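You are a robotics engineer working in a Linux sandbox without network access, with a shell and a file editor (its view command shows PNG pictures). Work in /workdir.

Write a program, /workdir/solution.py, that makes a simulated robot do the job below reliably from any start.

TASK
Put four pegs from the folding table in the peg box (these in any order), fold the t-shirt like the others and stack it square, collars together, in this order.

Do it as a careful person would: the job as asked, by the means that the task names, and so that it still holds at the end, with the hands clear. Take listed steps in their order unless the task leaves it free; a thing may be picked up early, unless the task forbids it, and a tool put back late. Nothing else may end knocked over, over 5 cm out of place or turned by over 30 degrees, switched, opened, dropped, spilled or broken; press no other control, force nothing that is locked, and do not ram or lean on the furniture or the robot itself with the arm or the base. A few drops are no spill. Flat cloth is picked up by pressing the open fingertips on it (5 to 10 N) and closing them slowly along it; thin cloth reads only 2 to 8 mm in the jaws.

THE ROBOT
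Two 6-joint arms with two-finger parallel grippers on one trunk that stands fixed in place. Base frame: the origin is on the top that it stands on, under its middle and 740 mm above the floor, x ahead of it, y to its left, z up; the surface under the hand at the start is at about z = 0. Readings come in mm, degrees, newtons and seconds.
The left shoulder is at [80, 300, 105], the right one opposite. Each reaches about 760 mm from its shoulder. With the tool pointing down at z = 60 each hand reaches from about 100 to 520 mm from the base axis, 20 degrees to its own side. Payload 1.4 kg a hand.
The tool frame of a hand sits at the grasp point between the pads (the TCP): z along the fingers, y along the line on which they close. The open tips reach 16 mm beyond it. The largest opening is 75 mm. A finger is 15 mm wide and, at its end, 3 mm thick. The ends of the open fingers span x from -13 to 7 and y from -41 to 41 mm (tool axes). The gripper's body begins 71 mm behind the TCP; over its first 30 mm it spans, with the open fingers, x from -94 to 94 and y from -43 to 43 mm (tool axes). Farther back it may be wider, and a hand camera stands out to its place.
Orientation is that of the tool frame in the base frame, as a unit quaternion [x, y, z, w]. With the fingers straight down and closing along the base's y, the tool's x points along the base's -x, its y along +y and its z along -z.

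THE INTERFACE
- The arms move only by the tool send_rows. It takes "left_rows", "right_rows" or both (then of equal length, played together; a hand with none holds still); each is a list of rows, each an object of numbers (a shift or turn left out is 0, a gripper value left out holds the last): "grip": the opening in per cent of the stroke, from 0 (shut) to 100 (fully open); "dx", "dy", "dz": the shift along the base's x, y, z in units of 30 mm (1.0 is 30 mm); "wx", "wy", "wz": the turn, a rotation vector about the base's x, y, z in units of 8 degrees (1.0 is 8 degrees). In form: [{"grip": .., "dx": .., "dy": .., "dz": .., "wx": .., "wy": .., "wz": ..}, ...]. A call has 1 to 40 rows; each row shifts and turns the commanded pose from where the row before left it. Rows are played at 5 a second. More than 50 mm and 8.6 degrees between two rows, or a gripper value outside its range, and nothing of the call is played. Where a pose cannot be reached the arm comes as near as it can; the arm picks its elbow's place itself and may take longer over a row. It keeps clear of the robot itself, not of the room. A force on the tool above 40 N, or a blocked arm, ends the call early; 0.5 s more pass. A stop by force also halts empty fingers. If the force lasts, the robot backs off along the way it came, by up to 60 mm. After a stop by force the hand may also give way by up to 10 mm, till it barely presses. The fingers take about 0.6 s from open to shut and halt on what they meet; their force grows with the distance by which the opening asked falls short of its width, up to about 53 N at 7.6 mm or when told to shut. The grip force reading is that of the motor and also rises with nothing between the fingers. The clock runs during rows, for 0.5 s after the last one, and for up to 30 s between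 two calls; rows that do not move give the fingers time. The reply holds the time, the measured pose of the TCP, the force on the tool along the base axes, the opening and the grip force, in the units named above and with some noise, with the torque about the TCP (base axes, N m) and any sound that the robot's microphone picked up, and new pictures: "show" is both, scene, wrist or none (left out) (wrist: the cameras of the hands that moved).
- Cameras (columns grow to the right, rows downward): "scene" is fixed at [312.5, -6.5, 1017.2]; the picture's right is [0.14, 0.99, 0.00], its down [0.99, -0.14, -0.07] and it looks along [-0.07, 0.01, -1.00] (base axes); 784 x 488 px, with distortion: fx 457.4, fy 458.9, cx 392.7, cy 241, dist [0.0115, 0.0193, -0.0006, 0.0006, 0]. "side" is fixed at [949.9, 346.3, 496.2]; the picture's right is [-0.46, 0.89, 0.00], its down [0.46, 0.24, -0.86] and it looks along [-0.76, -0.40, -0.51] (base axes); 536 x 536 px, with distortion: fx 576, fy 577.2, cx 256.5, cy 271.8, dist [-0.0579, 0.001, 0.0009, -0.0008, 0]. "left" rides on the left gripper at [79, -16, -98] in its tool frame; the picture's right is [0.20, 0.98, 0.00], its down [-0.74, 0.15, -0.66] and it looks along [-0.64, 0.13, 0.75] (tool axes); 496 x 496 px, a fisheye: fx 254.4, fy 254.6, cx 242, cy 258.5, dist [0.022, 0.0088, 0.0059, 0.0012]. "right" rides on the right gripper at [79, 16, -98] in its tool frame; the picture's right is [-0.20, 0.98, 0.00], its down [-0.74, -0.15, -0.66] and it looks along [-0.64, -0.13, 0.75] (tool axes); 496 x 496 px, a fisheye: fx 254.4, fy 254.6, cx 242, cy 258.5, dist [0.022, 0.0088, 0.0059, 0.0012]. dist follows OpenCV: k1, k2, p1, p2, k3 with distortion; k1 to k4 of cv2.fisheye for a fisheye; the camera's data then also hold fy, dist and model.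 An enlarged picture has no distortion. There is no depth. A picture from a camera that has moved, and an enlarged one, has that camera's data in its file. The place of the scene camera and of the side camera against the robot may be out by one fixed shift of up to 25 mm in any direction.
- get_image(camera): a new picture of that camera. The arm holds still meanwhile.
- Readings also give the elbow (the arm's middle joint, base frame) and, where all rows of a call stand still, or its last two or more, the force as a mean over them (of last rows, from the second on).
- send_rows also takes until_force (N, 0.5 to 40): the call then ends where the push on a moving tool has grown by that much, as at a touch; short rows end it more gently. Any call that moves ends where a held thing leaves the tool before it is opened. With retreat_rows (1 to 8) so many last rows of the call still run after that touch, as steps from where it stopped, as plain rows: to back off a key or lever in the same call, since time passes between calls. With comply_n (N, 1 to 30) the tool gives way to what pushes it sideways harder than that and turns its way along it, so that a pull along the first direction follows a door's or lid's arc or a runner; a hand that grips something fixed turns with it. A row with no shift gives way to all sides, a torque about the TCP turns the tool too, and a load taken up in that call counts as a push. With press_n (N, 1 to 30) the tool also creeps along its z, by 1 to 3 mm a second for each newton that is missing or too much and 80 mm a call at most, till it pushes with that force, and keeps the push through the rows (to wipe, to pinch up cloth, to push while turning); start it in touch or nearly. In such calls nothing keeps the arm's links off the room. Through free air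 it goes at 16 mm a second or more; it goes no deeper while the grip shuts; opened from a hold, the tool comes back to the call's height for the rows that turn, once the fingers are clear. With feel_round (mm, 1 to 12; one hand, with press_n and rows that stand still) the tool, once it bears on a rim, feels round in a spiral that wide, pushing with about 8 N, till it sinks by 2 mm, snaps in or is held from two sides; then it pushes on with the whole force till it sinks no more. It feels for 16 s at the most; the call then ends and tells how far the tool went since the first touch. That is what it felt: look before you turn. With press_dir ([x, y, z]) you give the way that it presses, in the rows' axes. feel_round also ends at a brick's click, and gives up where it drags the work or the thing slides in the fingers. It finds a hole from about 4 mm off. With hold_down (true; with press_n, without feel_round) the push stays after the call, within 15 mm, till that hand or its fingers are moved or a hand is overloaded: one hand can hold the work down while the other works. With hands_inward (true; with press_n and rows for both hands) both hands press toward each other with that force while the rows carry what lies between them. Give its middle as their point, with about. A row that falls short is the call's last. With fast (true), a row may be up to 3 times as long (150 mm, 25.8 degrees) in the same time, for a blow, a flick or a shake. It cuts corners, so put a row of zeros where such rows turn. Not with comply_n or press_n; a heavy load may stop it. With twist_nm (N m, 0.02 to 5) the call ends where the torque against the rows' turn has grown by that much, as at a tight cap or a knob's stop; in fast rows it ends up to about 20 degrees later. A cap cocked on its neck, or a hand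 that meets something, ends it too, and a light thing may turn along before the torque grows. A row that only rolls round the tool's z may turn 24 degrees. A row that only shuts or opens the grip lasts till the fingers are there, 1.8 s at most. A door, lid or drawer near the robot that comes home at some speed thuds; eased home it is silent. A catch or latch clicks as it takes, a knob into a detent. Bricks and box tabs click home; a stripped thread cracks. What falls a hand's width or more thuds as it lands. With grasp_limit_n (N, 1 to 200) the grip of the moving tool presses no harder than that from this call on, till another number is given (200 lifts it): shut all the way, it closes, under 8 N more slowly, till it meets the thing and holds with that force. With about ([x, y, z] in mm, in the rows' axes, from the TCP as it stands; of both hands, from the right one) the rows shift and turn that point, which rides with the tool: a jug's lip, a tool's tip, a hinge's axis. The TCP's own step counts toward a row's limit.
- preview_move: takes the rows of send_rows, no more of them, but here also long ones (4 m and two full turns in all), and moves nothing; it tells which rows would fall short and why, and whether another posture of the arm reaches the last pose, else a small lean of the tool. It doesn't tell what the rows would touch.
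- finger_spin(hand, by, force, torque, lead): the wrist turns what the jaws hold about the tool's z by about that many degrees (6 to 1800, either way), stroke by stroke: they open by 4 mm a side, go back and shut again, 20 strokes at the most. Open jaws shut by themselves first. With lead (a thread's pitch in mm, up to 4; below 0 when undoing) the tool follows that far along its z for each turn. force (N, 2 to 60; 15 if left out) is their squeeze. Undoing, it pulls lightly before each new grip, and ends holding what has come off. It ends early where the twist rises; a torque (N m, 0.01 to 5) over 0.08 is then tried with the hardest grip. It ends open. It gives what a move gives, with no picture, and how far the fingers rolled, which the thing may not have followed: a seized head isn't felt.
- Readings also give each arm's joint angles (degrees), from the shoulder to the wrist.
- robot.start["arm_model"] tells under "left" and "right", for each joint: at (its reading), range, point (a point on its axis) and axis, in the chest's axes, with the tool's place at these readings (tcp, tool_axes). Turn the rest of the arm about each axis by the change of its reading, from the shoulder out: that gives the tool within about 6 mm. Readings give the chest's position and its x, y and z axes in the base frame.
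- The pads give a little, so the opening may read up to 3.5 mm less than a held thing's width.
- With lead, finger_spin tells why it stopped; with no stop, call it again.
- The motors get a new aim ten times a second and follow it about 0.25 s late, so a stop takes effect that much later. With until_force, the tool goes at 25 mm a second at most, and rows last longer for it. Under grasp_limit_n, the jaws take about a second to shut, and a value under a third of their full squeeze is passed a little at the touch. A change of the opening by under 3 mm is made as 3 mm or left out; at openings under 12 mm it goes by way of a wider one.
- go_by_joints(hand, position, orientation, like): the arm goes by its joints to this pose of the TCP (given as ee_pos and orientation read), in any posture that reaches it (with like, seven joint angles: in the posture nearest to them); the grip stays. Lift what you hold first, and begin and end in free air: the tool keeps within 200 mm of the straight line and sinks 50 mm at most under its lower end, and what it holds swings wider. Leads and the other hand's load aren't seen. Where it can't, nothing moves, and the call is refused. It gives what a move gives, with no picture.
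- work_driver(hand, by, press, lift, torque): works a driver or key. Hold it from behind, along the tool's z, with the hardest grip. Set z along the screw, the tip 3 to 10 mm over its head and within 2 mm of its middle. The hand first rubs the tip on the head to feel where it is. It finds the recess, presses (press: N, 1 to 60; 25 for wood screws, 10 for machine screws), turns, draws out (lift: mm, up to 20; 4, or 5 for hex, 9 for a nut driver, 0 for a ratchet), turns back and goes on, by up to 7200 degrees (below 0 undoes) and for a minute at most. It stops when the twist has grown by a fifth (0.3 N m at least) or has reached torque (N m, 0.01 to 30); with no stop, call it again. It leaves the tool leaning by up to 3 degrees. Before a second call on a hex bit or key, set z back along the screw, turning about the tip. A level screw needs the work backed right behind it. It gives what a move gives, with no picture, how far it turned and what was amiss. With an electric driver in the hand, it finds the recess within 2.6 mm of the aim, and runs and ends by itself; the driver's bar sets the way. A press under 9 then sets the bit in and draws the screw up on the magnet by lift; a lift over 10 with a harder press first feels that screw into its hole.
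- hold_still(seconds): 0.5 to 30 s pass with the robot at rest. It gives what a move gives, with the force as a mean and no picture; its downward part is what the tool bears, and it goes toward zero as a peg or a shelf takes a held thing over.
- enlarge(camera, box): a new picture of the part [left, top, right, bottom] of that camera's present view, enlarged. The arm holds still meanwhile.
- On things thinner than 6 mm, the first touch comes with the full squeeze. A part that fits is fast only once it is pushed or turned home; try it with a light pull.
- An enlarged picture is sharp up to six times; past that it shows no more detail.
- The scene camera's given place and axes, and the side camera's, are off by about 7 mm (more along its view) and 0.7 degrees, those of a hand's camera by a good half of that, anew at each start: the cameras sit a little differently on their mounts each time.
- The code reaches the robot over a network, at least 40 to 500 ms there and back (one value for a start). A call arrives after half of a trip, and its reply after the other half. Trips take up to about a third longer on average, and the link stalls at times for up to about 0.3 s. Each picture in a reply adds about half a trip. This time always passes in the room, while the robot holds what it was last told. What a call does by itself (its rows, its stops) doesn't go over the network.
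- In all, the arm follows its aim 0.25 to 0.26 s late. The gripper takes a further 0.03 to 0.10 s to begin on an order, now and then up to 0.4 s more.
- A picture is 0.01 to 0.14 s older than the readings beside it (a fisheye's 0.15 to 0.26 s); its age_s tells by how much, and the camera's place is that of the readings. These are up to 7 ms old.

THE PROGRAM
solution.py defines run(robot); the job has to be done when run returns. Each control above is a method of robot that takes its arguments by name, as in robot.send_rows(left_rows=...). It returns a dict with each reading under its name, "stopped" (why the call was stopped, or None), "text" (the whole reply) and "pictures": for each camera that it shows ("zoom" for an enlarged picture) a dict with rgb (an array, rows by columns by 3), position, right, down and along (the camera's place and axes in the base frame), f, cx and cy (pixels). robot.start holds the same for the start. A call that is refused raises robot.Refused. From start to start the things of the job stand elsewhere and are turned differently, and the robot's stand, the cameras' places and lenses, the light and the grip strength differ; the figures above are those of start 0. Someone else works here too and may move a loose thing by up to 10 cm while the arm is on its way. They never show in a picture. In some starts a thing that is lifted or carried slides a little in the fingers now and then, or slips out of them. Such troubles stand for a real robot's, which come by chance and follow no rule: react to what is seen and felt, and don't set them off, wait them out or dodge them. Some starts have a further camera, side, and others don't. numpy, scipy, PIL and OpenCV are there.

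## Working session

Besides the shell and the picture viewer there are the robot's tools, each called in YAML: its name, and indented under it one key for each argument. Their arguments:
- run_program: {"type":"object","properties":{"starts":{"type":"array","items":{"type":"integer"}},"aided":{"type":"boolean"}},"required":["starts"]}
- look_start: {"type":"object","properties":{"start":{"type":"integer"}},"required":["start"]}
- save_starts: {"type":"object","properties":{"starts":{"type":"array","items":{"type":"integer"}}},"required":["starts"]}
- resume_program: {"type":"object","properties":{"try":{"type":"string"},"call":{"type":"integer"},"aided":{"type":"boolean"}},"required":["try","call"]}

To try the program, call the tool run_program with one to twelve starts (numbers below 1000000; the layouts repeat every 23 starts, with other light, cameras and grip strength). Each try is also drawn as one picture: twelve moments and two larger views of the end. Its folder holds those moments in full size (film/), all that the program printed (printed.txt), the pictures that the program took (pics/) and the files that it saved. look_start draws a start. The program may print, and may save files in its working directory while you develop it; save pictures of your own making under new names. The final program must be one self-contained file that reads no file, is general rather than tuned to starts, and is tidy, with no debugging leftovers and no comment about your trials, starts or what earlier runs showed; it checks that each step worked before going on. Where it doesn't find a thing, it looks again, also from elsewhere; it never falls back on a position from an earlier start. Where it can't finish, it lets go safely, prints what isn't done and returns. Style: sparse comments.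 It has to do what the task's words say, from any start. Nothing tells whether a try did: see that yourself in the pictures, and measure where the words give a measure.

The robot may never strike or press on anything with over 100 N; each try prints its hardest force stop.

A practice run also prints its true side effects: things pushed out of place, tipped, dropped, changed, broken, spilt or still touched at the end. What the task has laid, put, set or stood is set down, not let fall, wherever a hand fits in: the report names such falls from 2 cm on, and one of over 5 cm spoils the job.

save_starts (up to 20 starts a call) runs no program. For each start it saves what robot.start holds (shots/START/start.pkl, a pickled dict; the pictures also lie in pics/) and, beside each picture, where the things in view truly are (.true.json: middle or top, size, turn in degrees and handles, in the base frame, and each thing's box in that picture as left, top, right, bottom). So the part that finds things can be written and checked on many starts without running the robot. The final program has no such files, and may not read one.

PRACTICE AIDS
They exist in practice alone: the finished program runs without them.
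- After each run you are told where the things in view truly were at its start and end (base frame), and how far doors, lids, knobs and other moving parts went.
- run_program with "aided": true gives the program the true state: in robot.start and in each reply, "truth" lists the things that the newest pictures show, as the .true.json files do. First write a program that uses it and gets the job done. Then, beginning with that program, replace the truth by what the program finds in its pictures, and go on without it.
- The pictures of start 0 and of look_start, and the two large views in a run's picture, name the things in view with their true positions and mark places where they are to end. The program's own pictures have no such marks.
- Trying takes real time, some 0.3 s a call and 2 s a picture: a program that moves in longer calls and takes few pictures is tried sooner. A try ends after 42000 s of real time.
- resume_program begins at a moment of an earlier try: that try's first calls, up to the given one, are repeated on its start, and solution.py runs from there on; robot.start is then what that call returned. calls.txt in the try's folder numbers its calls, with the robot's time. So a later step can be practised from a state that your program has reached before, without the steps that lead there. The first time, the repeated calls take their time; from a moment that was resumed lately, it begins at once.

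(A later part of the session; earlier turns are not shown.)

```bash
cd /workdir; cat src/h_fold.py; cat src/z_run.py; cat src/devlog.py; echo ------; cat src/exp14.py; echo ------; cat src/exp15.py
```

```text
class Folder(Cloth):
    """Folds the spread shirt like those on the pile: both sides in, then the collar over onto the hem."""

    def __init__(self, bench):
        super().__init__(bench)
        self.size = np.array(bench.pile[2:]) + (3, 2)
        self.patience = 2

    def expect(self, excess, what):
        """Gives up a fold that is beyond a limit; after a few such, only one that is far beyond it."""
        note('expect', what, excess)  # dev
        if excess > (0 if self.patience > 0 else 15):
            self.patience -= 1
            raise Spoilt(what)

    def insist(self, step):
        """Repeats a step for as long as its pinch comes up empty and the shirt stays as it was."""
        for _ in range(3):
            with contextlib.suppress(Missed):
                return step()
        raise Spoilt('the cloth could not be pinched')

    def pinch_in_turn(self, paths, creeps, early):
        """The hand that reaches across takes its corner and lifts it inward, which makes room for the other arm."""
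        path, late = paths[early], OTHER[early]
        self.pinch({early: path}, creeps)
        self.carry({early: path[2:WAIT + 1]}, 150)
        try:
            self.pinch({late: paths[late]}, creeps)
        except Missed:
            self.rig.park([late])
            self.rig.move({early: [path[2], raised(path[1], path[1][2] + 4)]}, 130)
            self.let_go([early])
            raise

    def turn_over(self, options, line, insides, thickness, sweep, early=None):
        """Carries a flap across a fold line, given as a frame that heads the way the flap goes."""
        def creep(hand, w):
            return (JAW / 2 - 2) * closing_way(w, insides[hand])

        def arc(hand, w):
            s, u = line.of(w[:2] + creep(hand, w))
            path = [waypoint(line(s * math.cos(a) - thickness * a / math.pi, u),
                             w[2] + (14 - 0.62 * s) * math.sin(a) + (thickness + 4) * a / math.pi, w[3], w[4:])
                    for a in np.radians((30, 65, 100, 135, 160, 180))]
            end = self.rig.arms[hand].within(path[-1])
            return path[:-1] + [raised(end, thickness + 4 + tip_drop(end, 26))]

        paths = self.choose(options, arc, early)
        if paths is None:
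            self.miss('the flap is out of reach')
        creeps = {h: creep(h, path[1]) for h, path in paths.items()}
        if early:
            self.pinch_in_turn(paths, creeps, early)
            paths[early][2] = paths[early][WAIT]
        else:
            self.pinch(paths, creeps)
        self.carry({h: path[2:] for h, path in paths.items()}, [130, 190, 190, 190, 150, 90], rest=1)
        note('turned', {h: self.rig.pos(h) - p[-1][:3] for h, p in paths.items()})  # dev
        self.let_go(paths, dict.fromkeys(paths, sweep * line.axes[0]), 20 + sweep)

    def fold_side(self, mask, hem, hand, offsets):
        """Folds a side in along the line that lies so far from the middle at the hem and at the sleeve."""
        side, rim = SIDE[hand], outline(mask)
        s, u = hem.of(rim).T * [[1], [side]]
        sleeve = rim[np.argmax(np.where(s > 240, u - 0.15 * np.abs(s - 345), -999))]
        into, inset = inward(mask, sleeve), 17 + 4 * self.misses
        corner = hem(s[(u > 90) & (u < 125)].min() + 17, side * (np.percentile(u[(s < 110) & (u > 120)], 70) - inset))
        ends = hem([(20, side * offsets[0]), (345, side * offsets[1])])
        line = Frame(ends[0], heading(ends[1] - ends[0]) - 90 * side)
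        options = {hand: self.pinches(hand, sleeve + (inset + 2) * into, line.head, 0.6),
                   OTHER[hand]: self.pinches(OTHER[hand], corner, line.head, 0.4)}
        self.turn_over(options, line, {hand: into, OTHER[hand]: way(hem.head - 45 * side)}, 6, 9, OTHER[hand])

    def fold_sides(self):
        half = self.size[1] / 2
        offsets = half + np.array([-12.5, -3.0])
        mask, hem = self.spread()

        def first():
            nonlocal mask, hem
            if self.misses:
                mask = self.see()
                hem = register(mask, hem, body_pattern())
            self.fold_side(mask, hem, 'left', offsets)

        self.insist(first)
        pattern = hem.of(outline(mask))[::3]

        def second():
            mask = self.see()
            fit = register(mask, hem, pattern[(pattern[:, 0] > 40) & (pattern[:, 1] < 50)])
            off = edges(mask, fit, (110, 170, 230, 290, 350))[0] - half + 7
            note('left folded', fit, off)  # dev
            self.expect(max(np.abs(off).max() - 20, fit.of(GRID[mask])[:, 1].max() - half - 24), 'the left side is not folded straight')
            self.fold_side(mask, fit, 'right', offsets - 0.6 * np.clip([off[:2].mean(), off[2:].mean()], -14, 14))

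        self.insist(second)
        return hem.head

    def end_pinches(self, mask, frame, turn, inset, depth, height=0.0):
        """Pinches for both corners of the far end of a strip or a packet, whose width is taken over some depth."""
        s, u = frame.of(outline(mask)).T
        right, left = np.percentile(u[s > s.max() - depth], (3, 97))
        options = {}
        for hand in HANDS:
            across = (left + right) / 2 + np.clip((left - right) / 2 - 14, 55, 71) * SIDE[hand]
            end = s[np.abs(u - across - 8 * SIDE[hand]) < 6].max(initial=s.max() - 50)
            options[hand] = self.pinches(hand, frame(end - inset - 4 * self.misses, across), frame.head + turn * SIDE[hand], 1.2, height)
        return options

    def fold_collar(self, head):
        mask = self.see()
        centre, yaw, long, _ = measure_packet(mask)
        head += wrap(yaw - head, 180)
        strip = Frame(centre + long / 2 * way(head), head)
        left, right = edges(mask, strip, (-320, -260, -200, -140, -80))
        note('strip', strip, long, left, right)  # dev
        self.expect(max(np.abs(left - right - self.size[1] + 7)[2:].max() - 22, np.ptp(strip.of(GRID[mask])[:, 1]) - self.size[1] - 32,
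                        abs(long - SHIRT_LENGTH - 8) - 40), 'the sides are not folded straight')
        overhang = max(0, SHIRT_LENGTH + 10 - long) if (grown(mask, 6) & ~self.bench.table).any() else 0
        line = Frame(strip(overhang - self.size[0] - 12, 0), head + 180)
        self.turn_over(self.end_pinches(mask, strip, 45, 14, 130), line, {h: way(head - 135 * SIDE[h]) for h in HANDS}, 12, 25)
        return head

    def untidiness(self, packet):
        return max(np.abs(packet.size - self.size).max() - 20, packet.bulge - 15, 100 * (0.88 - packet.fill))

    def fold(self):
        """Returns the folded shirt's mask and the heading of its fold."""
        head = self.fold_sides()
        head = self.insist(lambda: self.fold_collar(head))
        mask = self.see(8.0)
        packet = Packet(mask, head)
        self.expect(max(self.untidiness(packet) - 10, packet.flare - 15), 'the collar is not folded over straight')
        return mask, head


def run(robot):
    rig = Rig(robot)
    bench = Bench(rig)
    undone = []

    def attempt(step, what):
        try:
            step()
            return True
        except (Failed, robot.Refused, *MISREADINGS) as trouble:
            note('FAILED', what, __import__('traceback').format_exc()[-700:])  # dev
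            undone.append(f'{what} ({trouble})')
            with contextlib.suppress(robot.Refused):
                rig.put_down()
            return False

    if (attempt(bench.survey, 'pegs and t-shirt') and attempt(bench.stow_pegs, 'pegs and t-shirt')
            and attempt(bench.clear_box, 't-shirt')):
        stacker = Stacker(bench)
        stacked = attempt(stacker.stack, 't-shirt')
        if attempt(stacker.pile.go_home, 'putting the pile back') and stacked:
            attempt(stacker.inspect, 't-shirt')
    attempt(bench.restore_box, 'putting the box back')
    attempt(rig.park, 'moving the hands clear')
    print('Not done: ' + '; '.join(undone) if undone else 'Done.')


import pickle, time
_LOG = []
_F = []
def _fmt(x):
    if isinstance(x, np.ndarray): return np.round(x, 1).tolist()
    if isinstance(x, (float, np.floating)): return round(float(x), 2)
    if isinstance(x, (list, tuple)): return [_fmt(y) for y in x]
    if isinstance(x, Frame): return _fmt([x.origin, x.head])
    if isinstance(x, dict): return {k: _fmt(y) for k, y in x.items()}
    return x
def note(*a):
    if not _F: _F.append(open('log.txt', 'w'))
    print(*(['mask'] if a[0] == 'mask' else [_fmt(x) for x in a]), file=_F[0], flush=True)
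    if not str(a[0]).startswith('  #'): _LOG.append(('note', tuple(repr(x) if isinstance(x, (Exception, Frame)) else x for x in a), {}))
_call = Rig.call
_N = [0]
def _logged(self, name, **kw):
    t = time.time()
    r = _call(self, name, **kw)
    _N[0] += 1
    notes = [l[:170] for l in r['text'].split('\n') if not l.startswith(('left_', 'right_', 'chest', 'time', 'left joints', 'right joints', 'taken', 'stops so far'))]
    hands = [h for h in HANDS if h + '_rows' in kw and h + '_ee_pos' in r]
    st = ' '.join(f"{h[0]}{np.round(self.pos(h)).astype(int).tolist()} w{r[h+'_width']} F{np.round(r[h+'_ft_force']).astype(int).tolist()}" for h in hands)
    n = len(kw[hands[0] + '_rows']) if hands else kw.get('camera', '')
    note(f"  #{_N[0]} t={r.get('time')} +{time.time()-t:.0f}s {name} {n} {st}", *notes)
    for x in r.get('truth') or []:
        if x['name'] == 'blue t-shirt' and name != 'preview_move' and r.get('pictures'): note('  # shirt', np.array(x['own_corners']).astype(int).tolist(), x['neck'], x['lies_open'])
    _LOG.append((name, kw, dict(r, call=_N[0], errors={h: self.arms[h].errors.copy() for h in HANDS}, scene_error=self.scene_error.copy(), aim={h: self.aim[h].copy() for h in HANDS},
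                 reading={h: self.reading(h) for h in HANDS}, widths={h: self.width(h) for h in HANDS})))
    return r
Rig.call = _logged
def dump(robot):
    for e in _LOG:
        if e[0] in('get_image','enlarge'):
            e[2]['pictures']={k:dict(p,rgb=cv2.imencode('.jpg',np.ascontiguousarray(p['rgb']),[cv2.IMWRITE_JPEG_QUALITY,95,cv2.IMWRITE_JPEG_SAMPLING_FACTOR,cv2.IMWRITE_JPEG_SAMPLING_FACTOR_444])[1].tobytes()) for k,p in e[2]['pictures'].items()}
    L=[(e[0],{},e[2]) if e[0]=='preview_move' else e for e in _LOG]
    with open('log.pkl', 'wb') as f: pickle.dump((robot.start, L), f)

def truth_now():
    T={}
    for e in _LOG[::-1]:
        if e[0] in('get_image','enlarge'):
            for t in e[2].get('truth') or []: T.setdefault(t['name'],t)
            break
    return T
def record(c,tag,p=None,radius=150):
    if p is not None: c.rig.peek(np.array(p,float),radius)
    note('TRUTH',tag,_N[0],[(n[:10],t['centre'],t.get('yaw')) for n,t in truth_now().items() if 'shirt' in n])
def snap(c):
    if 'side' in c.rig.robot.start['pictures']: c.rig.call('get_image',camera='side')
def checkpoint(c,tag):
    B=c.bench; rig=c.rig
    _LOG.append(('state',dict(tag=tag,call=_N[0],errors={h:rig.arms[h].errors for h in HANDS},scene_error=rig.scene_error,homes=rig.homes,limits=B.limits,pile=B.pile,box=B.box,box_home=B.box_home,
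        home=(c.pile.home.origin,c.pile.home.head),rest=(c.pile.rest.origin,c.pile.rest.head),frame=(c.frame.origin,c.frame.head),stage=c.stage,held=c.held,aim=dict(rig.aim),sent=dict(rig.sent)),{}))
    note('CHECKPOINT',tag,_N[0],round(time.time()-_T0[0]))
_T0=[time.time()]
def _wrap(cls,name,after=None,before=None):
    f=getattr(cls,name)
    def g(self,*a,**k):
        if before: before(self)
        r=f(self,*a,**k)
        if after: after(self,r)
        return r
    setattr(cls,name,g)
def _limit(minutes):
    def check(c):
        if time.time()-_T0[0]>minutes*60: raise Failed('time')
    return check
_wrap(Cloth,'spread',lambda c,r:checkpoint(c,'spread'))
_wrap(Folder,'fold_sides',lambda c,r:checkpoint(c,'strip'))
_wrap(Folder,'fold',lambda c,r:(checkpoint(c,'packet'),record(c,'packet')))
_wrap(Stacker,'lay_on_pile',lambda c,r:checkpoint(c,'stacked'),lambda c:checkpoint(c,'slid'))
_wrap(Pile,'locate',lambda P,r:note('TRUTH pile',P.frame,[(n[7],t['centre'],t['yaw']-90) for n,t in truth_now().items() if 'folded' in n]))
Spoilt.__init__=lambda self,why:(note('spoilt',why),Exception.__init__(self,why))[1]
------


_wrap(Cloth,'open_further',before=_limit(135))
_wrap(Stacker,'clear_space',lambda c,r:checkpoint(c,'heap'))
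_wrap(Stacker,'inspect',before=lambda c:checkpoint(c,'final'))
_expect=Folder.expect
def _lenient(self,excess,what):
    if 'square on' in what: return note('expect',what,excess)
    _expect(self,excess,what)
Folder.expect=_lenient
_run=run
def run(robot):
    _T0[0]=time.time(); note('BEGIN',time.strftime('%H:%M:%S',time.gmtime()))
    try: _run(robot); note('END',time.time()-_T0[0])
    except Exception as e:
        import traceback; note(traceback.format_exc()); print(repr(e)[:100])
    finally: dump(robot)
------


def run(robot):
    rig=Rig(robot)
    S=[([472.8,211.7,14.8,0,0],[161.9,153,-25.2,-32.6,15.3],(458,-62),(152,55)),
       ([515.5,182.5,-6.2,6,-0.6],[200.2,131.6,-26.2,-21.5,10.6],(487,-88),(181,29)),
       ([408.3,178.9,0.9,24,0.4],[173.1,139.4,0.9,0,0],(400,-40),(173,20)),
       ([472.8,211.7,14.8,0,0],[161.9,153,-25.2,-32.6,15.3],(431,-37),(171,40))]
    k=int(abs(robot.start['pictures']['scene']['position'][0])*10)%4
    try:
        rig.park()
        for i in range(4):
            l,r,le,re_=S[(i+k)%4]; note('SCEN',(i+k)%4)
            a={'left':waypoint(l,120,l[2],l[3:]),'right':waypoint(r,120,r[2],r[3:])}
            note('there',rig.travel(a))
            note('across',rig.move({'left':waypoint(le,120,l[2],l[3:]),'right':waypoint(re_,120,r[2],r[3:])},150))
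            t=time.time(); rig.park(); note('PARKED',rig.pos('left'),rig.pos('right'),time.time()-t)
    except Exception as e:
        import traceback; note(traceback.format_exc())
```

```bash
cd /workdir; cat src/i_pile.py
```

```text
def spin(deg):
    return np.exp(1j * np.radians(deg))


def level(z):
    """Complex numbers as points of the table."""
    return np.stack([np.real(z), np.imag(z)], -1)


def fingertip(arm, p, yaw, lean):
    """The waypoint that has the shut fingertips skim the table at p; a far-reaching arm is soft and has to bear down."""
    w = waypoint(p, 0, yaw, lean)
    w[:3] = at(p - 14 * attitude(w)[:2, 2], np.interp(arm.span(p), (300, 480, 660), (4, 0, -15)) + tip_drop(w, 0))
    return w


class Pile:
    """The pile of folded shirts, which a fingertip pushes into reach of both hands and back. Its frame heads for the fold."""

    def __init__(self, bench):
        self.bench, self.rig = bench, bench.rig
        centre, collar, self.length, self.width = bench.pile
        self.home = self.rest = self.frame = Frame(centre, wrap(collar + 180))
        self.top, self.extent, self.bias = PILE_TOP, (self.length, self.width), np.zeros(3)
        self.note_cloth(np.zeros(GRID.shape[:2], bool))
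        self.sides, self.slants, self.turns, self.lengths, backs, asides = np.array(list(self.strokes())).T
        self.contacts = spin(self.sides) * (1j * asides - backs) - 6 * (self.sides % 180 > 0)

    def strokes(self):
        """Pushes on a side that move the pile along an arc: the slanted force's lever sets the bend."""
        for side, slant, bend, length in itertools.product((0, 90, 180, 270), (0, -9, 9), (0, -0.15, 0.15, -0.3, 0.3), (25, 55, 95, 145)):
            back = (self.width if side % 180 else self.length) / 2 - 1
            aside = -(math.radians(bend) * 72 ** 2 + back * way(slant)[1]) / way(slant)[0]
            if abs(aside) < 62 and abs(bend) * length < 30:
                yield side, slant, bend * length, length, back, aside

    def note_cloth(self, mask):
        self.cloth, self.free = mask, depth_in(self.bench.table & ~mask)
        self.space = depth_in((self.bench.table | np.roll(self.bench.table, 22, 0)) & ~mask)

    def mask(self, view):
        table = self.bench.table
        if self.top > PILE_TOP:
            return shirt_mask(view, table, PILE_TOP + 8)
        mask = pile_mask(view, table)[0]
        if mask.sum() * CELL ** 2 > 1.15 * self.length * self.width:
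            mask = largest(mask & view.backed_by(table, PILE_TOP))
        return mask

    def locate(self, before=None):
        """Measures where the pile lies, given where it is expected and where it was."""
        loaded, known = self.top > PILE_TOP, [self.frame, before or self.frame]
        spots = [known[0].origin, known[1].origin, self.home.origin]
        view = self.bench.look()
        for attempt, radius in enumerate((150, 200, 170, 220, 170, 220, 0)):
            mask = self.mask(view) if view else None
            if view and mask.sum() > 6000 and (grown(mask, 6) & ~view.plan(PILE_TOP)[1]).sum() < 60:
                centre, yaw, length, width = measure_packet(mask)
                note('pile at', centre, yaw, length, width, self.frame)  # dev
                if dist((length, width), self.extent) < (22 + 6 * attempt if loaded else max(18, 5 * attempt)):
                    guess = min(known, key=lambda frame: dist(frame.origin, centre)).head
                    head = guess + wrap(yaw - guess, 90 if loaded else 180) - self.bias[2]
                    self.frame = Frame(Frame(centre, head)(-self.bias[:2]), head)
                    self.bench.pile = self.frame.origin, head + 180, self.length, self.width
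                    return
            if radius:
                spots = [GRID[mask].mean(0)] + spots if view and mask.sum() > 2500 else spots
                view = self.rig.peek(spots[0], radius)
                spots = spots[1:] + spots[:1]
        raise Failed('the pile was lost from sight')

    def showing(self, view, cover):
        """How far the pile reaches beyond its supposed place, if it shows past the fold of the shirt that covers it."""
        bright, _, blue, _ = tints(view, PILE_TOP)
        stations = np.arange(-150.0, 150.0)

        def profile(image, middle=0, half=40):
            band = np.dstack(np.meshgrid(stations + self.length / 2, np.linspace(middle - half, middle + half, 11)))
            return np.median(sample(image.astype(np.float32), self.frame(band)), 0)

        beyond = stations > stations[profile(cover) > 0.5].max(initial=-150)
        beside = max(0, *(np.median(profile(bright - blue, side * 135, 15)[beyond][:14]) for side in (1, -1)))
        yellow = profile(bright - blue)[beyond] - beside
        peak = yellow[:14].argmax()
        ended = yellow[peak:] < yellow[peak] / 2
        return stations[beyond][peak + ended.argmax()] if yellow[peak] > 0.2 and ended.any() else None

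    def follow(self, cover):
        """Notes how far the pile has been drawn along by the shirt laid on it."""
        ahead, view = self.frame(self.length / 2 + 30, 0), self.bench.look()
        if not view.plan(PILE_TOP)[1][filled(rectangle(ahead, self.frame.head, 80, 240))].all():
            view = self.rig.peek(ahead, 140) or view
        shift = self.showing(view, cover)
        note('showing', shift)  # dev
        if shift is not None:
            self.frame = Frame(self.frame(shift, 0), self.frame.head)
            self.bench.pile = self.frame.origin, self.frame.head + 180, self.length, self.width

    def load(self, mask):
        """Notes how the outline has changed with the shirt on top."""
        centre, yaw, *self.extent = measure_packet(mask)
        self.top, self.bias = PILE_TOP + 22, np.r_[self.frame.of(centre), wrap(yaw - self.frame.head, 90)]
        self.note_cloth(np.zeros_like(mask))

    def room(self, centre, head):
        """How far the pile stays off the table's edge and the cloth, at poses with complex centres."""
        ring = along(rectangle(np.zeros(2), 0, self.length, self.width)[[0, 1, 2, 3, 0]], 55) @ (1, 1j)
        return sample(self.space, level(centre[..., None] + spin(head)[..., None] * ring)).min(-1)

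    def pushed(self, centre, head, share=1.0):
        """The poses to which a share of each stroke leads."""
        turns = share * self.turns
        return centre + share * self.lengths * spin(head + self.sides + self.slants + turns / 2), head + turns

    def strain(self, centre, head):
        """How far each stroke's contact lies beyond what each arm reaches with ease."""
        tip, ahead = centre + spin(head) * self.contacts, spin(head + self.sides)
        reaches = (735, 720, 690, 660, 620, 580, 470, 380) if self.top == PILE_TOP else (735, 715, 680, 635, 570, 490, 420, 360)
        strains = []
        for arm in self.rig.arms.values():
            out = tip - complex(*arm.base)
            reach = np.interp(np.abs(np.angle(ahead / out, deg=True)), (60, 75, 90, 105, 120, 135, 150, 180), reaches)
            strains.append(np.max([np.abs(out) - reach, 200 - np.abs(out), 230 - np.abs(tip), -5 * (62 + arm.side * np.angle(out, deg=True)),
                                   2 * (70 - arm.off_fence(level(tip - 60 * ahead)))], 0))
        return np.array(strains)

    def plan(self, excesses):
        """The strokes that begin the best series of pushes to a pose where no excess is left, the best first."""
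        centre, head, spent = np.array([[complex(*self.frame.origin)]]), np.array([[self.frame.head]]), np.zeros((1, 1))
        first = np.arange(len(self.sides))[None]
        ratings = np.full(first.size, np.inf)

        def lack(*pose):
            return 1.5 * np.maximum(np.array(excesses(*pose)) + 14, 0).sum(0)

        idle = lack(centre, head).item()
        for _ in range(6):
            end = self.pushed(centre, head)
            strain = np.maximum(self.strain(centre, head), self.strain(*end)).min(0)
            landing = sample(self.free, level(centre + spin(head) * (self.contacts - 36 * spin(self.sides))))
            spent = spent + 10 + 0.02 * self.lengths + 0.08 * (np.abs(self.turns) + np.abs(self.slants)) + np.interp(strain, (-30, 0, 30, 300), (0, 4, 60, 9000))
            room = np.minimum(self.room(*end) - 0.13 * self.lengths, self.room(*self.pushed(centre, head, 0.5)) - 0.07 * self.lengths)
            spent = spent + 3 * np.maximum(8 - room, 0) + np.maximum(15 - landing, 0)
            spent = spent + 0.0015 * self.lengths ** 2 * (end[0].real > 640)
            total = (spent + lack(*end)).ravel()
            first = np.broadcast_to(first, spent.shape).ravel()
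            np.minimum.at(ratings, first, total)
            order = np.argsort(total)[:6000]
            cells = np.c_[level(end[0].ravel()[order]) // 22, end[1].ravel()[order] // 9]
            kept = order[np.sort(np.unique(cells, axis=0, return_index=True)[1])[:150]]
            centre, head, spent, first = (values.ravel()[kept, None] for values in (*end, spent, first))
        note('plan', np.sort(ratings)[:3])  # dev
        return [stroke for stroke in np.argsort(ratings)[:25] if ratings[stroke] < idle + 8]

    def clearance(self, hand, w, frame):
        """How far the gripper stays off the table, the cloth on it and the pile."""
        points = self.rig.arms[hand].shell(raised(w, tip_drop(w, 0)))
        beside = (np.abs(frame.of(points[:, :2])) - (self.length / 2 - 6, self.width / 2 - 6)).max(1)
        return min((points[:, 2] - 2 - 20 * sample(self.cloth, points)).min(), np.maximum(beside, points[:, 2] - self.top - 3).min())

    def pushers(self, hand, contacts, frames):
        """(cost, hand, path) of the ways to lead the fingertips through contacts, which head the way of the push."""
        arm = self.rig.arms[hand]
        for ahead, roll in itertools.product((8, 22, 35), range(-120, 121, 30)):
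            path = []
            for contact in contacts:
                az = arm.radial(contact.origin)
                ways = (fingertip(arm, contact.origin, az + roll, ahead * contact.axes[0] + extra * way(az)) for extra in sorted(range(-30, 70, 5), key=abs))
                path += itertools.islice((w for w in ways if arm.margin(w) > 3.5), 1)
            room = min(self.clearance(hand, *pair) for pair in zip(path, frames)) if len(path) == len(contacts) else -99
            if room > -2:
                lean = max(math.hypot(*w[4:]) for w in path)
                yield 0.5 * lean + 14 * (ahead < 20) - 3 * min(room, 10) + 0.02 * abs(roll) + 3 * max(0, 8 - arm.room(arm.sweep(path))), hand, path

    def land(self, hand, w):
        """Brings the fingertips down to the table, where they meet only the bottom shirt; returns whether they got there."""
        rig = self.rig
        rig.move({hand: [raised(w, 50), w]}, speed=[170, 80], rest=1)
        for _ in range(3):
            height = rig.pos(hand)[2] - tip_drop(w, 0)
            note('floor', height)  # dev
            if not 6 < height < 24:
                break
            rig.move({hand: rig.here(hand, rig.aim[hand][2] - min(height - 2, 8))}, speed=40, rest=1)
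        return height < 10

    def push(self, stroke):
        """Makes a stroke with a fingertip on the bottom shirt; returns whether an arm can."""
        rig, start = self.rig, (complex(*self.frame.origin), self.frame.head)
        shares, gaps = np.array([(0, 0, 0.33, 0.67, 1, 1), (36, 10, 0, 0, 0, 20)])
        slips = 0.012 * self.slants[stroke] * self.lengths[stroke] * shares
        frames = [Frame(level(centres[stroke]), heads[stroke]) for centres, heads in (self.pushed(*start, share) for share in shares)]
        contacts = [Frame(f(level(self.contacts[stroke] + offset * spin(self.sides[stroke]))), f.head + self.sides[stroke])
                    for f, offset in zip(frames, 1j * slips - gaps)]
        able = [hand for hand, strain in zip(HANDS, self.strain(*start)[:, stroke]) if strain < 40]
        for _, hand, path in sorted((o for h in able for o in self.pushers(h, contacts, frames)), key=lambda o: o[0])[:6:2]:
            if rig.can_follow({hand: [raised(path[0], 110)] + path}):
                note('push', hand, self.sides[stroke], self.slants[stroke], self.turns[stroke], self.lengths[stroke], self.frame, frames[-1], path[1], path[-2])  # dev
                landed = rig.travel({hand: raised(path[0], 110)}, opening=0) and self.land(hand, path[0])
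                if landed and (rig.move({hand: path[1:-1]}, speed=[70, 100, 100, 100], rest=1)
                               or rig.move({hand: [rig.here(hand, rig.pos(hand)[2] + 5), raised(path[-2], path[-2][2] + 7)]}, speed=70, rest=1)):
                    self.frame = frames[-1]
                note('pushed', rig.pos(hand) - rig.aim[hand][:3], rig.pos(hand)[2] - tip_drop(path[-2], 0))  # dev
                back = rig.here(hand, shift=landed * (path[-1][:2] - path[-2][:2]))
                rig.move({hand: [raised(back, back[2] + 15), raised(back, 150)]}, speed=[100, 230])
                return True
        return False

    def slide(self, excesses):
        """Pushes the pile till none of the excesses of its pose is above zero. Returns the largest that is left."""
        for pushes in itertools.count():
            before = self.frame
            left = np.max(excesses(np.array([complex(*before.origin)]), np.array([before.head])))
            note('left', left)  # dev
            strokes = self.plan(excesses) if left >= 2.5 * max(0, pushes - 3) and pushes < 14 else []
            stroke = next(filter(self.push, strokes), None)
            if stroke is None:
                return left
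            expected = self.frame
            self.locate(before)
            if expected is not before:
                self.learn(stroke, self.frame.head - expected.head)

    def learn(self, stroke, overturn):
        """Shifts the contacts on a side against the turn that a push made beyond its plan."""
        lever = math.radians(overturn) * 72 ** 2 / (self.lengths[stroke] + 90)
        self.contacts[self.sides == self.sides[stroke]] += 1j * spin(self.sides[stroke]) * np.clip(lever, -6, 6)

    def slide_to(self, goal):
        return self.slide(lambda centre, head: [np.abs(centre - complex(*goal.origin)) - 20, 2 * (np.abs(head - goal.head) - 11)])

    def lies_at(self, goal):
        return dist(self.frame.origin, goal.origin) < 40 and abs(self.frame.head - goal.head) < 22

    def go_home(self):
        if self.frame is not self.home:
            self.locate()
            self.slide_to(self.home)
        if not self.lies_at(self.home):
            raise Failed('the pile is not back in its place')

    def out_of_line(self, packet, centre, head):
        """By how much a pose of the pile keeps both hands from drawing a packet, given by its frame, straight onto it."""
        bearing = np.angle(centre - complex(*packet.origin), deg=True)
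        excesses = [17 - self.room(centre, head), 4 * (np.abs(bearing - packet.head) - 11), 4 * (np.abs(bearing - head) - 11)]
        folds = [centre + spin(head) * complex(self.length / 2 - 15, 70 * SIDE[hand]) - complex(*arm.base) for hand, arm in self.rig.arms.items()]
        return excesses + [np.abs(fold) - 620 for fold in folds]
```

```bash
cd /workdir; cat src/g_cloth.py
```

```text
JAW = 35.0
WAIT = 3
SPREAD_WIDE = np.array([(320, 160), (90, 160), (50, 250), (0, 250), (0, -250), (50, -250), (90, -160), (320, -160), (320, 160)], float)
TURNS = (0, 20, -20, 40, -40, 65, -65, 90)


class Spoilt(Exception):
    """A move with the cloth went wrong; the shirt has to be looked at anew."""


class Missed(Spoilt):
    """The cloth was not taken hold of, and lies as it did."""


def closing_way(w, toward):
    """The level direction in which the jaws close, on the side of a given direction."""
    line = unit(attitude(w)[:2, 1])
    return line * math.copysign(1, line @ toward)


class Cloth:
    """Seeing, pinching and laying the shirt. The stage tells how it was laid last, and held by which points."""

    def __init__(self, bench):
        self.bench, self.rig = bench, bench.rig
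        self.frame = self.laid = self.choose_frame(bench.pile)[1]
        self.stage, self.held = 'heap', {}
        self.print_shows = False
        self.misses, self.lays_left = 0, 24

    def choose_frame(self, pile):
        """(cost, frame) where the spread shirt lies clear of pile, box, table edge and trunk, and within reach of both hands."""
        bench, arms = self.bench, self.rig.arms
        room = depth_in(bench.table & ~filled(rectangle(*pile)) & (GRID[..., 0] > 85))
        off_box = depth_in(~filled(rectangle(*bench.box, *BOX[:2])))
        seen = View(self.rig.robot.start['pictures']['scene']).moved(self.rig.scene_error).plan()[1].astype(np.float32)
        shirt, swept = along(SHIRT, 30), along(np.array([(90, 240), (400, 200), (460, 0), (400, -200), (90, -240)], float), 30)

        def cost(frame):
            excess = [2 * (20 - sample(room, frame(shirt)).min()), -sample(room, frame(swept)).min(), 28 - sample(off_box, frame(shirt)).min()]
            for hand, arm in arms.items():
                side = SIDE[hand]
                across = frame(40, -140 * side)
                pole = abs(arm.base @ way(heading(across - arm.base) + 90))
                excess += [1.5 * (168 - arm.span(frame(5, 146 * side))), 0.4 * (arm.span(across) - 480), 2 * (120 - pole),
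                           0.4 * (arm.span(frame(330, -50 * side)) - 540), 0.7 * (arm.span(frame(470, 140 * side)) - 590)]
            unseen = 1 - sample(seen, frame(shirt)).mean()
            return np.sum(np.maximum(excess, 0) ** 2) + 3 * abs(frame.head) + 0.3 * dist(frame.origin, (132, 0)) + 600 * unseen

        frames = [Frame((x, y), head) for x in range(108, 190, 8) for y in range(-90, 61, 10) for head in range(-30, 31, 5)]
        best = min(frames, key=cost)
        note('frame', best.origin, best.head, cost(best))  # dev
        return cost(best), best

    def place(self, shape, holds):
        """The frame near the working frame in which a shape lies clear on the table, and the hands have room at their holds."""
        arms, points = self.rig.arms, np.array([point for _, point in holds], float)
        off_pile, off_edge = depth_in(~filled(rectangle(*self.bench.pile))), depth_in(self.bench.table & (GRID[..., 0] > 85))

        def cost(frame):
            spans = np.array([arms[hand].span(frame(point)) for hand, point in holds])
            excess = np.r_[2 * (20 - sample(off_pile, frame(shape)).min()), 3 * (55 - sample(off_pile, frame(points))),
                           15 - sample(off_edge, frame(shape)).min(), 1.6 * (32 - sample(off_edge, frame(points))), 2 * (190 - spans), spans - 580]
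            return np.sum(np.maximum(excess, 0) ** 2) + 3 * abs(frame.head - self.frame.head) + 0.5 * dist(frame.origin, self.frame.origin)

        shifts = itertools.product(range(-45, 140, 15), range(-140, 61, 20), range(-24, 25, 6))
        best = min((Frame(self.frame(s, u), self.frame.head + turn) for s, u, turn in shifts), key=cost)
        note('place', best, cost(best))  # dev
        return best

    def see(self, z=4.0, likely=()):
        """The shirt's mask on the table, pieced together from as many pictures as it takes."""
        view = self.bench.look(self.frame([(-30, -300), (-30, 300), (500, 300), (500, -300)]))
        cloth, white, known = np.zeros((3, *GRID.shape[:2]), bool)
        spots = [np.array(spot, float) for spot in (*likely, *SEARCH_SPOTS)]
        for attempt in range(10):
            if view is not None:
                shown, pale, seen = cloth_in(view, self.bench.table, z)
                seen = grown(seen, -4)
                cloth |= shown & seen & ~known
                white |= pale & seen & ~known
                known |= seen
            mask = ndimage.binary_fill_holes(largest(cloth))
            cut = grown(mask, 6) & ~known & self.bench.table
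            if mask.sum() > 3000 and (cut.sum() < 15 or attempt > 4):
                self.print_shows = (white & mask).sum() > 100
                note('mask', np.packbits(mask))  # dev
                return mask
            if attempt == 0:
                view = self.rig.scene_view()
            else:
                view = self.rig.peek(GRID[largest(cut)].mean(0) if mask.sum() > 500 and cut.any() else spots.pop(0), 130)
        raise Failed('the t-shirt was not found')

    def footprint(self, mask):
        """A heap's mask less the table that it merely hides from the scene camera."""
        centre = GRID[mask].mean(0)
        behind = heading(centre - self.rig.robot.start['pictures']['scene']['position'][:2])
        for turn in (0, 100, -100, 180):
            if loose_end(mask)[1] >= 24:
                break
            view = self.rig.peek(centre + 110 * way(behind + turn), 110)
            if view is not None:
                shown, _, seen = cloth_in(view, self.bench.table)
                carved = largest(mask & (grown(shown, 2) | ~grown(seen, -4)))
                mask = ndimage.binary_fill_holes(carved) if carved.sum() > 0.6 * mask.sum() else mask
        return mask

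    def pinches(self, hand, p, closing, strictness=0.3, height=None):
        """(cost, waypoint) of the ways to pinch at p, closing as nearly as may be along a heading, best with both fingertips down."""
        height = self.bench.ground(p) if height is None else height
        return [(0.6 * cost + strictness * abs(turn) + 4 * abs(tilt), w - np.r_[15 * attitude(w)[:2, 2], 0, 0, 0, 0])
                for turn, tilt in itertools.product(TURNS, (0, 6, -6, 12, -12))
                for cost, w in self.bench.grips(hand, p, closing + turn, JAW, height, (tilt,))]

    def tip_pinches(self, hand, mask, tip):
        into = inward(mask, tip)
        return self.pinches(hand, tip + (18 + 4 * self.misses) * into, heading(into))

    def hem_pinches(self, hand, mask, corner, other, across):
        """Pinches for a corner of the hem, closing across the hem or along it."""
        hem = Frame(corner, heading(other - corner))
        side = np.sign(hem.of(GRID[mask])[:, 1].mean())
        s, u = hem.of(outline(mask)).T * [[1], [side]]
        start = s[(u > 8) & (u < 30)].min(initial=10)
        edge = u[np.abs(s - start - 30) < 10].min(initial=10)
        spot = hem(start + 19 + 3 * across, side * (edge + 9 + 4 * (across + self.misses)))
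        return self.pinches(hand, spot, hem.head + 90 * across, 0.8)

    def shortlist(self, hand, options, onward, lead):
        """(cost, path, spheres) of a hand's cheapest pinches that differ and that keep the arm clear."""
        arm, kept, attitudes = self.rig.arms[hand], [], []
        for cost, w in sorted(options, key=lambda option: option[0]):
            R = attitude(w)
            if len(kept) < 30 and all(np.sum(R * other) < 1 + 2 * math.cos(math.radians(9)) for other in attitudes):
                attitudes.append(R)
                path = [raised(w, w[2] + 55), w] + onward(hand, w)
                spheres = arm.sweep(path + [raised(path[-1], path[-1][2] + 55)])
                tips, (low, high) = fingertips(w, JAW)[:, :2], self.bench.limits
                room = min(arm.room(spheres), (tips - low).min(), (high - tips).min(),
                           self.bench.headroom(hand, w, JAW), self.bench.headroom(hand, path[-1], 26))
                spheres[:2 * lead] = spheres[2 * lead]
                kept += [(cost + 3 * max(0, 8 + 4 * self.misses - room), path, spheres)] if room > -3 else []
        return kept

    def choose(self, options, onward=lambda hand, w: [], early=None):
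        """The paths, from above the pinch on, of the best pinches that the hands can make together; else None.
        An early hand goes first, and waits for the other at its waypoint WAIT."""
        def cost(both):
            gap = gaps_between(both[0][2], both[1][2]).min() if len(both) > 1 else 99
            return sum(option[0] for option in both) + 0.7 * max(0, 32 - gap) + 3 * max(0, 16 - gap) + 6 * max(0, 4 - gap)

        def possible(paths):
            courses = {h: [p[0], raised(p[1], p[1][2] - 14), *p[1:], raised(p[-1], p[-1][2] + 30)] for h, p in paths.items()}
            if early:
                alone = courses[early][:WAIT + 2]
                courses[early][:WAIT + 2] = alone[-1:] * len(alone)
                return self.rig.can_follow({early: alone}) and self.rig.can_follow(courses)
            return self.rig.can_follow(courses)

        lists = [self.shortlist(hand, found, onward, WAIT * (hand == early)) for hand, found in options.items()]
        ranked, refused = [(cost(both), both) for both in itertools.product(*lists)], []
        for _ in range(min(14, len(ranked))):
            _, both = min(ranked, key=lambda r: r[0] + 12 * sum(option is other for option in r[1] for other in refused))
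            ranked = [r for r in ranked if r[1] is not both]
            paths = {hand: option[1] for hand, option in zip(options, both)}
            note('try', cost(both), [option[0] for option in both])  # dev
            if possible(paths):
                return paths
            refused += both
        return None

    def press_and_close(self, grips, creep, effort):
        rig, jaw = self.rig, JAW + 6 * effort
        depths = {h: np.interp(rig.arms[h].span(w), (180, 400, 600), (6, 11, 17)) * (1 + 0.3 * effort) for h, w in grips.items()}
        if not rig.move({h: [raised(w, w[2] + 24), raised(w, w[2] - depths[h])] for h, w in grips.items()}, [150, 62], opening=jaw):
            return False
        lacking = {h: np.clip(depths[h] - 1 - (rig.pos(h)[2] - rig.aim[h][2]), 0, 8) for h in grips}
        note('lacking', effort, lacking, {h: rig.pos(h) - w[:3] for h, w in grips.items()})  # dev
        rows = {h: [rig.here(h, rig.aim[h][2] - lacking[h] + wiggle, share * creep[h] if creep else (0, 0))
                    for share, wiggle in ((0, -1.2), (0.3, 0), (0.55, -1.2), (0.8, 0), (1, -1.2))] for h in grips}
        return rig.play(rows, {1: 0.77 * jaw, 2: 0.55 * jaw, 3: 12, 4: 0})

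    def pinch(self, paths, creep=None):
        """Presses the open fingertips on the cloth and closes them slowly, shifting by creep meanwhile; an empty hand tries harder."""
        rig = self.rig
        note('pinch', {hand: path[1] for hand, path in paths.items()})  # dev
        if not rig.travel({hand: path[0] for hand, path in paths.items()}, opening=JAW):
            self.miss('the arms did not get to the cloth')
        for effort in range(3):
            empty = {hand: path[1] for hand, path in paths.items() if not (effort and self.holding([hand]))}
            if not self.press_and_close(empty, creep, effort):
                break
            if self.holding(paths):
                self.stage, self.misses = 'heap', 0
                return
        self.let_go(paths)
        self.miss('a pinch came up empty')

    def miss(self, why):
        self.misses = min(self.misses + 1, 3)
        raise Missed(why)

    def holding(self, hands):
        return all(0.4 < self.rig.width(hand) < 20 for hand in hands)

    def let_go(self, hands, shifts=None, speed=20):
        rig, shifts = self.rig, shifts or dict.fromkeys(hands, (0, 0))
        rig.move({h: [rig.here(h, rig.aim[h][2] + rise, shifts[h]) for rise in (0, 20, 55)] for h in hands},
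                 speed=[speed, 60, 200], opening=[26, None, None])

    def carry(self, paths, speed=230.0, **options):
        """Moves the held cloth; after a slip or a stop one hand lays it out."""
        if self.rig.move(paths, speed, **options) and self.holding(paths):
            return
        note('carry failed', self.rig.last['text'][:200])  # dev
        held = [hand for hand in paths if self.holding([hand])]
        for hand in paths:
            if hand not in held[:1]:
                self.let_go([hand])
                self.rig.park([hand])
        if held:
            self.set_down(held[0])
        raise Spoilt('the cloth slipped or the arm was stopped')

    def set_down(self, hand):
        self.draw_out(hand, hand, 'rough')

    def over(self, hand, p, z, yaw=None):
        az = self.rig.arms[hand].radial(p)
        return waypoint(p, z, az if yaw is None else az + np.clip(yaw - az, -95, 95))

    def draw_out(self, hand, side, stage):
        """Lifts the shirt clear and lays it out long, with the held point toward a side."""
        rig = self.rig
        start, end = np.array([(55, -190), (345, 235)] if hand == side else [(345, -220), (95, 210)]) * (1, SIDE[side])
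        line = rectangle((start + end) / 2, heading(end - start), 320, 130)
        start, end = self.place(along(line[[0, 1, 2, 3, 0]], 40), [(hand, end), (side, end), (OTHER[side], start)])([start, end])
        here = rig.aim[hand]
        rig.move({hand: [raised(here, max(here[2], 130)), self.over(hand, (here[:2] * 3 + start) / 4, max(here[2], 400)),
                         self.over(hand, start, 560)]}, 320)
        if self.holding([hand]):
            rig.move({hand: [self.over(hand, start, 520), self.over(hand, end + 0.06 * (start - end), 50), self.over(hand, end, 24)]},
                     [230, 230, 110])
        if self.holding([hand]):
            self.stage, self.held = stage, {side: end}
        self.let_go([hand])

    def lay_line(self, mask, tip, side, stage='line'):
        options = {hand: self.tip_pinches(hand, mask, tip) for hand in HANDS}
        for hand in sorted(HANDS, key=lambda h: min((cost for cost, _ in options[h]), default=999)):
            paths = self.choose({hand: options[hand]})
            if paths:
                self.pinch(paths)
                return self.draw_out(hand, side, stage)
        self.stage = 'heap'
        raise Spoilt('the tip is out of reach')

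    def lay_pair(self, mask, tips, stage):
        """Hangs the shirt taut from two tips and lays it toward the trunk."""
        rig, frame = self.rig, self.frame
        drop, step, widest, near = (410, 12, 300, 25) if stage == 'hem' else (345, 24, 480, 0)
        across = stage == 'hem' and self.stage != 'hem'
        if stage != 'hem':
            frame = self.place(along(SPREAD_WIDE, 40), [(h, (s, u * SIDE[h])) for h in HANDS for s, u in ((0, 235), (295, 135))])
        turn = wrap(frame.head + 90 - heading(tips['left'] - tips['right']))

        def holding_out(hand, w, gap, s, z):
            return self.over(hand, frame(s, SIDE[hand] * gap / 2), z, w[3] + turn)

        options = {hand: self.hem_pinches(hand, mask, tips[hand], tips[OTHER[hand]], across) if stage == 'hem'
                   else self.tip_pinches(hand, mask, tips[hand]) for hand in HANDS}
        paths = self.choose(options, lambda hand, w: [raised(w, 120), holding_out(hand, w, widest - 10, 290, drop + 60),
                                                      holding_out(hand, w, widest - 10, near + 25, 70)]) or self.choose(options)
        if paths is None:
            side = min(HANDS, key=lambda hand: np.abs(self.frame.of(tips[hand]) - (200, 0)).max())
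            return self.lay_line(mask, tips[side], side)
        middle = GRID[mask].mean(0)
        self.pinch(paths, {h: (JAW / 2 - 2) * closing_way(p[1], middle - p[1][:2]) for h, p in paths.items()} if across else None)
        grips = dict(rig.aim)
        gap, sweep = dist(grips['left'][:2], grips['right'][:2]) - 10, 20 * across

        def both(s, z):
            return {h: holding_out(h, grips[h], gap, s, z) for h in HANDS}

        def fits(s, z):
            spheres = {h: rig.arms[h].sweep(w) for h, w in both(s, z).items()}
            return gaps_between(*spheres.values()).min() > 8 and all(
                rig.arms[h].fitted(w) is not None and rig.arms[h].room(spheres[h]) > 4 for h, w in both(s, z).items())

        self.carry({h: [rig.here(h, 120), both(290, drop + 60)[h]] for h in HANDS}, 300)
        slack = gap - dist(rig.pos('left'), rig.pos('right'))
        while gap + step < widest:
            gap += step
            self.carry(both(290, drop + 60))
            lag = gap - dist(rig.pos('left'), rig.pos('right')) - slack
            note('stretch', gap, lag, slack)  # dev
            if lag > 7:
                gap -= lag
                break
        near = next((s for s in range(near, 120, 5) if fits(s, 22) and fits(s - sweep, 22)), near + 40)
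        far = next((s for s in range(near + drop + 90, 200, -5) if fits(s, drop + 25)), 200)
        note('lay', gap, near, far)  # dev
        stations = (far, drop + 25), (near + 45, 50), (near, 22)
        self.carry({h: [both(*station)[h] for station in stations] for h in HANDS}, [260, 230, 110])
        self.let_go(HANDS, {h: (-sweep, 0 if across else 14 * SIDE[h]) @ frame.axes for h in HANDS}, 34 + sweep / 2)
        self.stage, self.held, self.laid = stage, {h: w[:2] for h, w in both(near, 0).items()}, frame

    def held_tip(self, mask, side, away):
        """The tip of the outline by which the shirt was held on a side."""
        rim = outline(mask)
        offsets = np.linalg.norm(rim - self.held[side], axis=1)
        close = rim[offsets < offsets.min() + 35]
        return close[np.argmax(np.linalg.norm(close - away, axis=1))]

    def open_further(self, mask):
        """One step from a heap by way of a line, the diagonal and the sleeves to a shirt laid by its hem."""
        if self.stage == 'heap':
            mask = self.footprint(mask)
            tip, lobe = loose_end(mask)
            note('lobe', tip, lobe)  # dev
            return self.lay_line(mask, tip, 'right', 'line' if lobe >= 17 else 'rough')
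        if self.stage in ('rough', 'line'):
            side, = self.held
            tip = farthest(mask, self.held[side])
            if self.stage == 'rough':
                return self.lay_line(mask, tip, OTHER[side])
            return self.lay_pair(mask, {side: self.held_tip(mask, side, tip), OTHER[side]: tip}, 'diagonal')
        hem = find_hem(mask, self.laid.head + 180, 9)
        if hem:
            lead = (hem[1] - hem[2]) @ self.frame.axes[1]
            swap = self.print_shows if abs(lead) < 130 else lead < 0
            return self.lay_pair(mask, dict(zip(HANDS, hem[:0:-1] if swap else hem[1:])), 'hem')
        rim = outline(mask)
        tip = rim[np.argmax(self.laid.of(rim)[:, 0])]
        side = max(HANDS, key=lambda hand: dist(self.held[hand], tip))
        if self.stage == 'sleeves':
            return self.lay_line(mask, tip, OTHER[side])
        if self.print_shows:
            return self.lay_line(mask, tip, side)
        return self.lay_pair(mask, {side: self.held_tip(mask, side, tip), OTHER[side]: tip}, 'sleeves')

    def lay_again(self, mask, by_hem):
        """Lays a shirt that has not come out flat by its hem once more, or starts over from a corner."""
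        hem = by_hem and find_hem(mask, self.frame.head, 12.5)
        if hem and abs(wrap(hem[0].head - self.frame.head)) < 30:
            return self.lay_pair(mask, dict(zip(HANDS, hem[1:])), 'hem')
        return self.lay_line(mask, self.held_tip(mask, 'left' if self.print_shows else 'right', self.frame(200, 0)), 'right')

    def spread(self):
        """Opens the shirt out on its front, with the collar away from the trunk. Returns its mask and hem frame."""
        repeats = 0
        while self.lays_left:
            self.lays_left -= 1
            mask = self.see()
            note('stage', self.stage, self.print_shows)  # dev
            with contextlib.suppress(Spoilt):
                if self.stage != 'hem':
                    self.open_further(mask)
                elif self.print_shows:
                    self.lay_again(mask, False)
                else:
                    fit = register(mask, self.frame, body_pattern())
                    note('open', flaws(mask, fit), fit.origin, fit.head)  # dev
                    limits = np.array([18, 12, 16]) + repeats * np.array([3, 15, 12])
                    if (flaws(mask, fit) < limits).all() and dist(fit.origin, self.frame.origin) < 60 and abs(fit.head - self.frame.head) < 25:
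                        return mask, fit
                    self.lay_again(mask, repeats % 3 < 2 and self.misses < 3)
                    repeats += 1
        raise Failed('the t-shirt could not be spread out')
```

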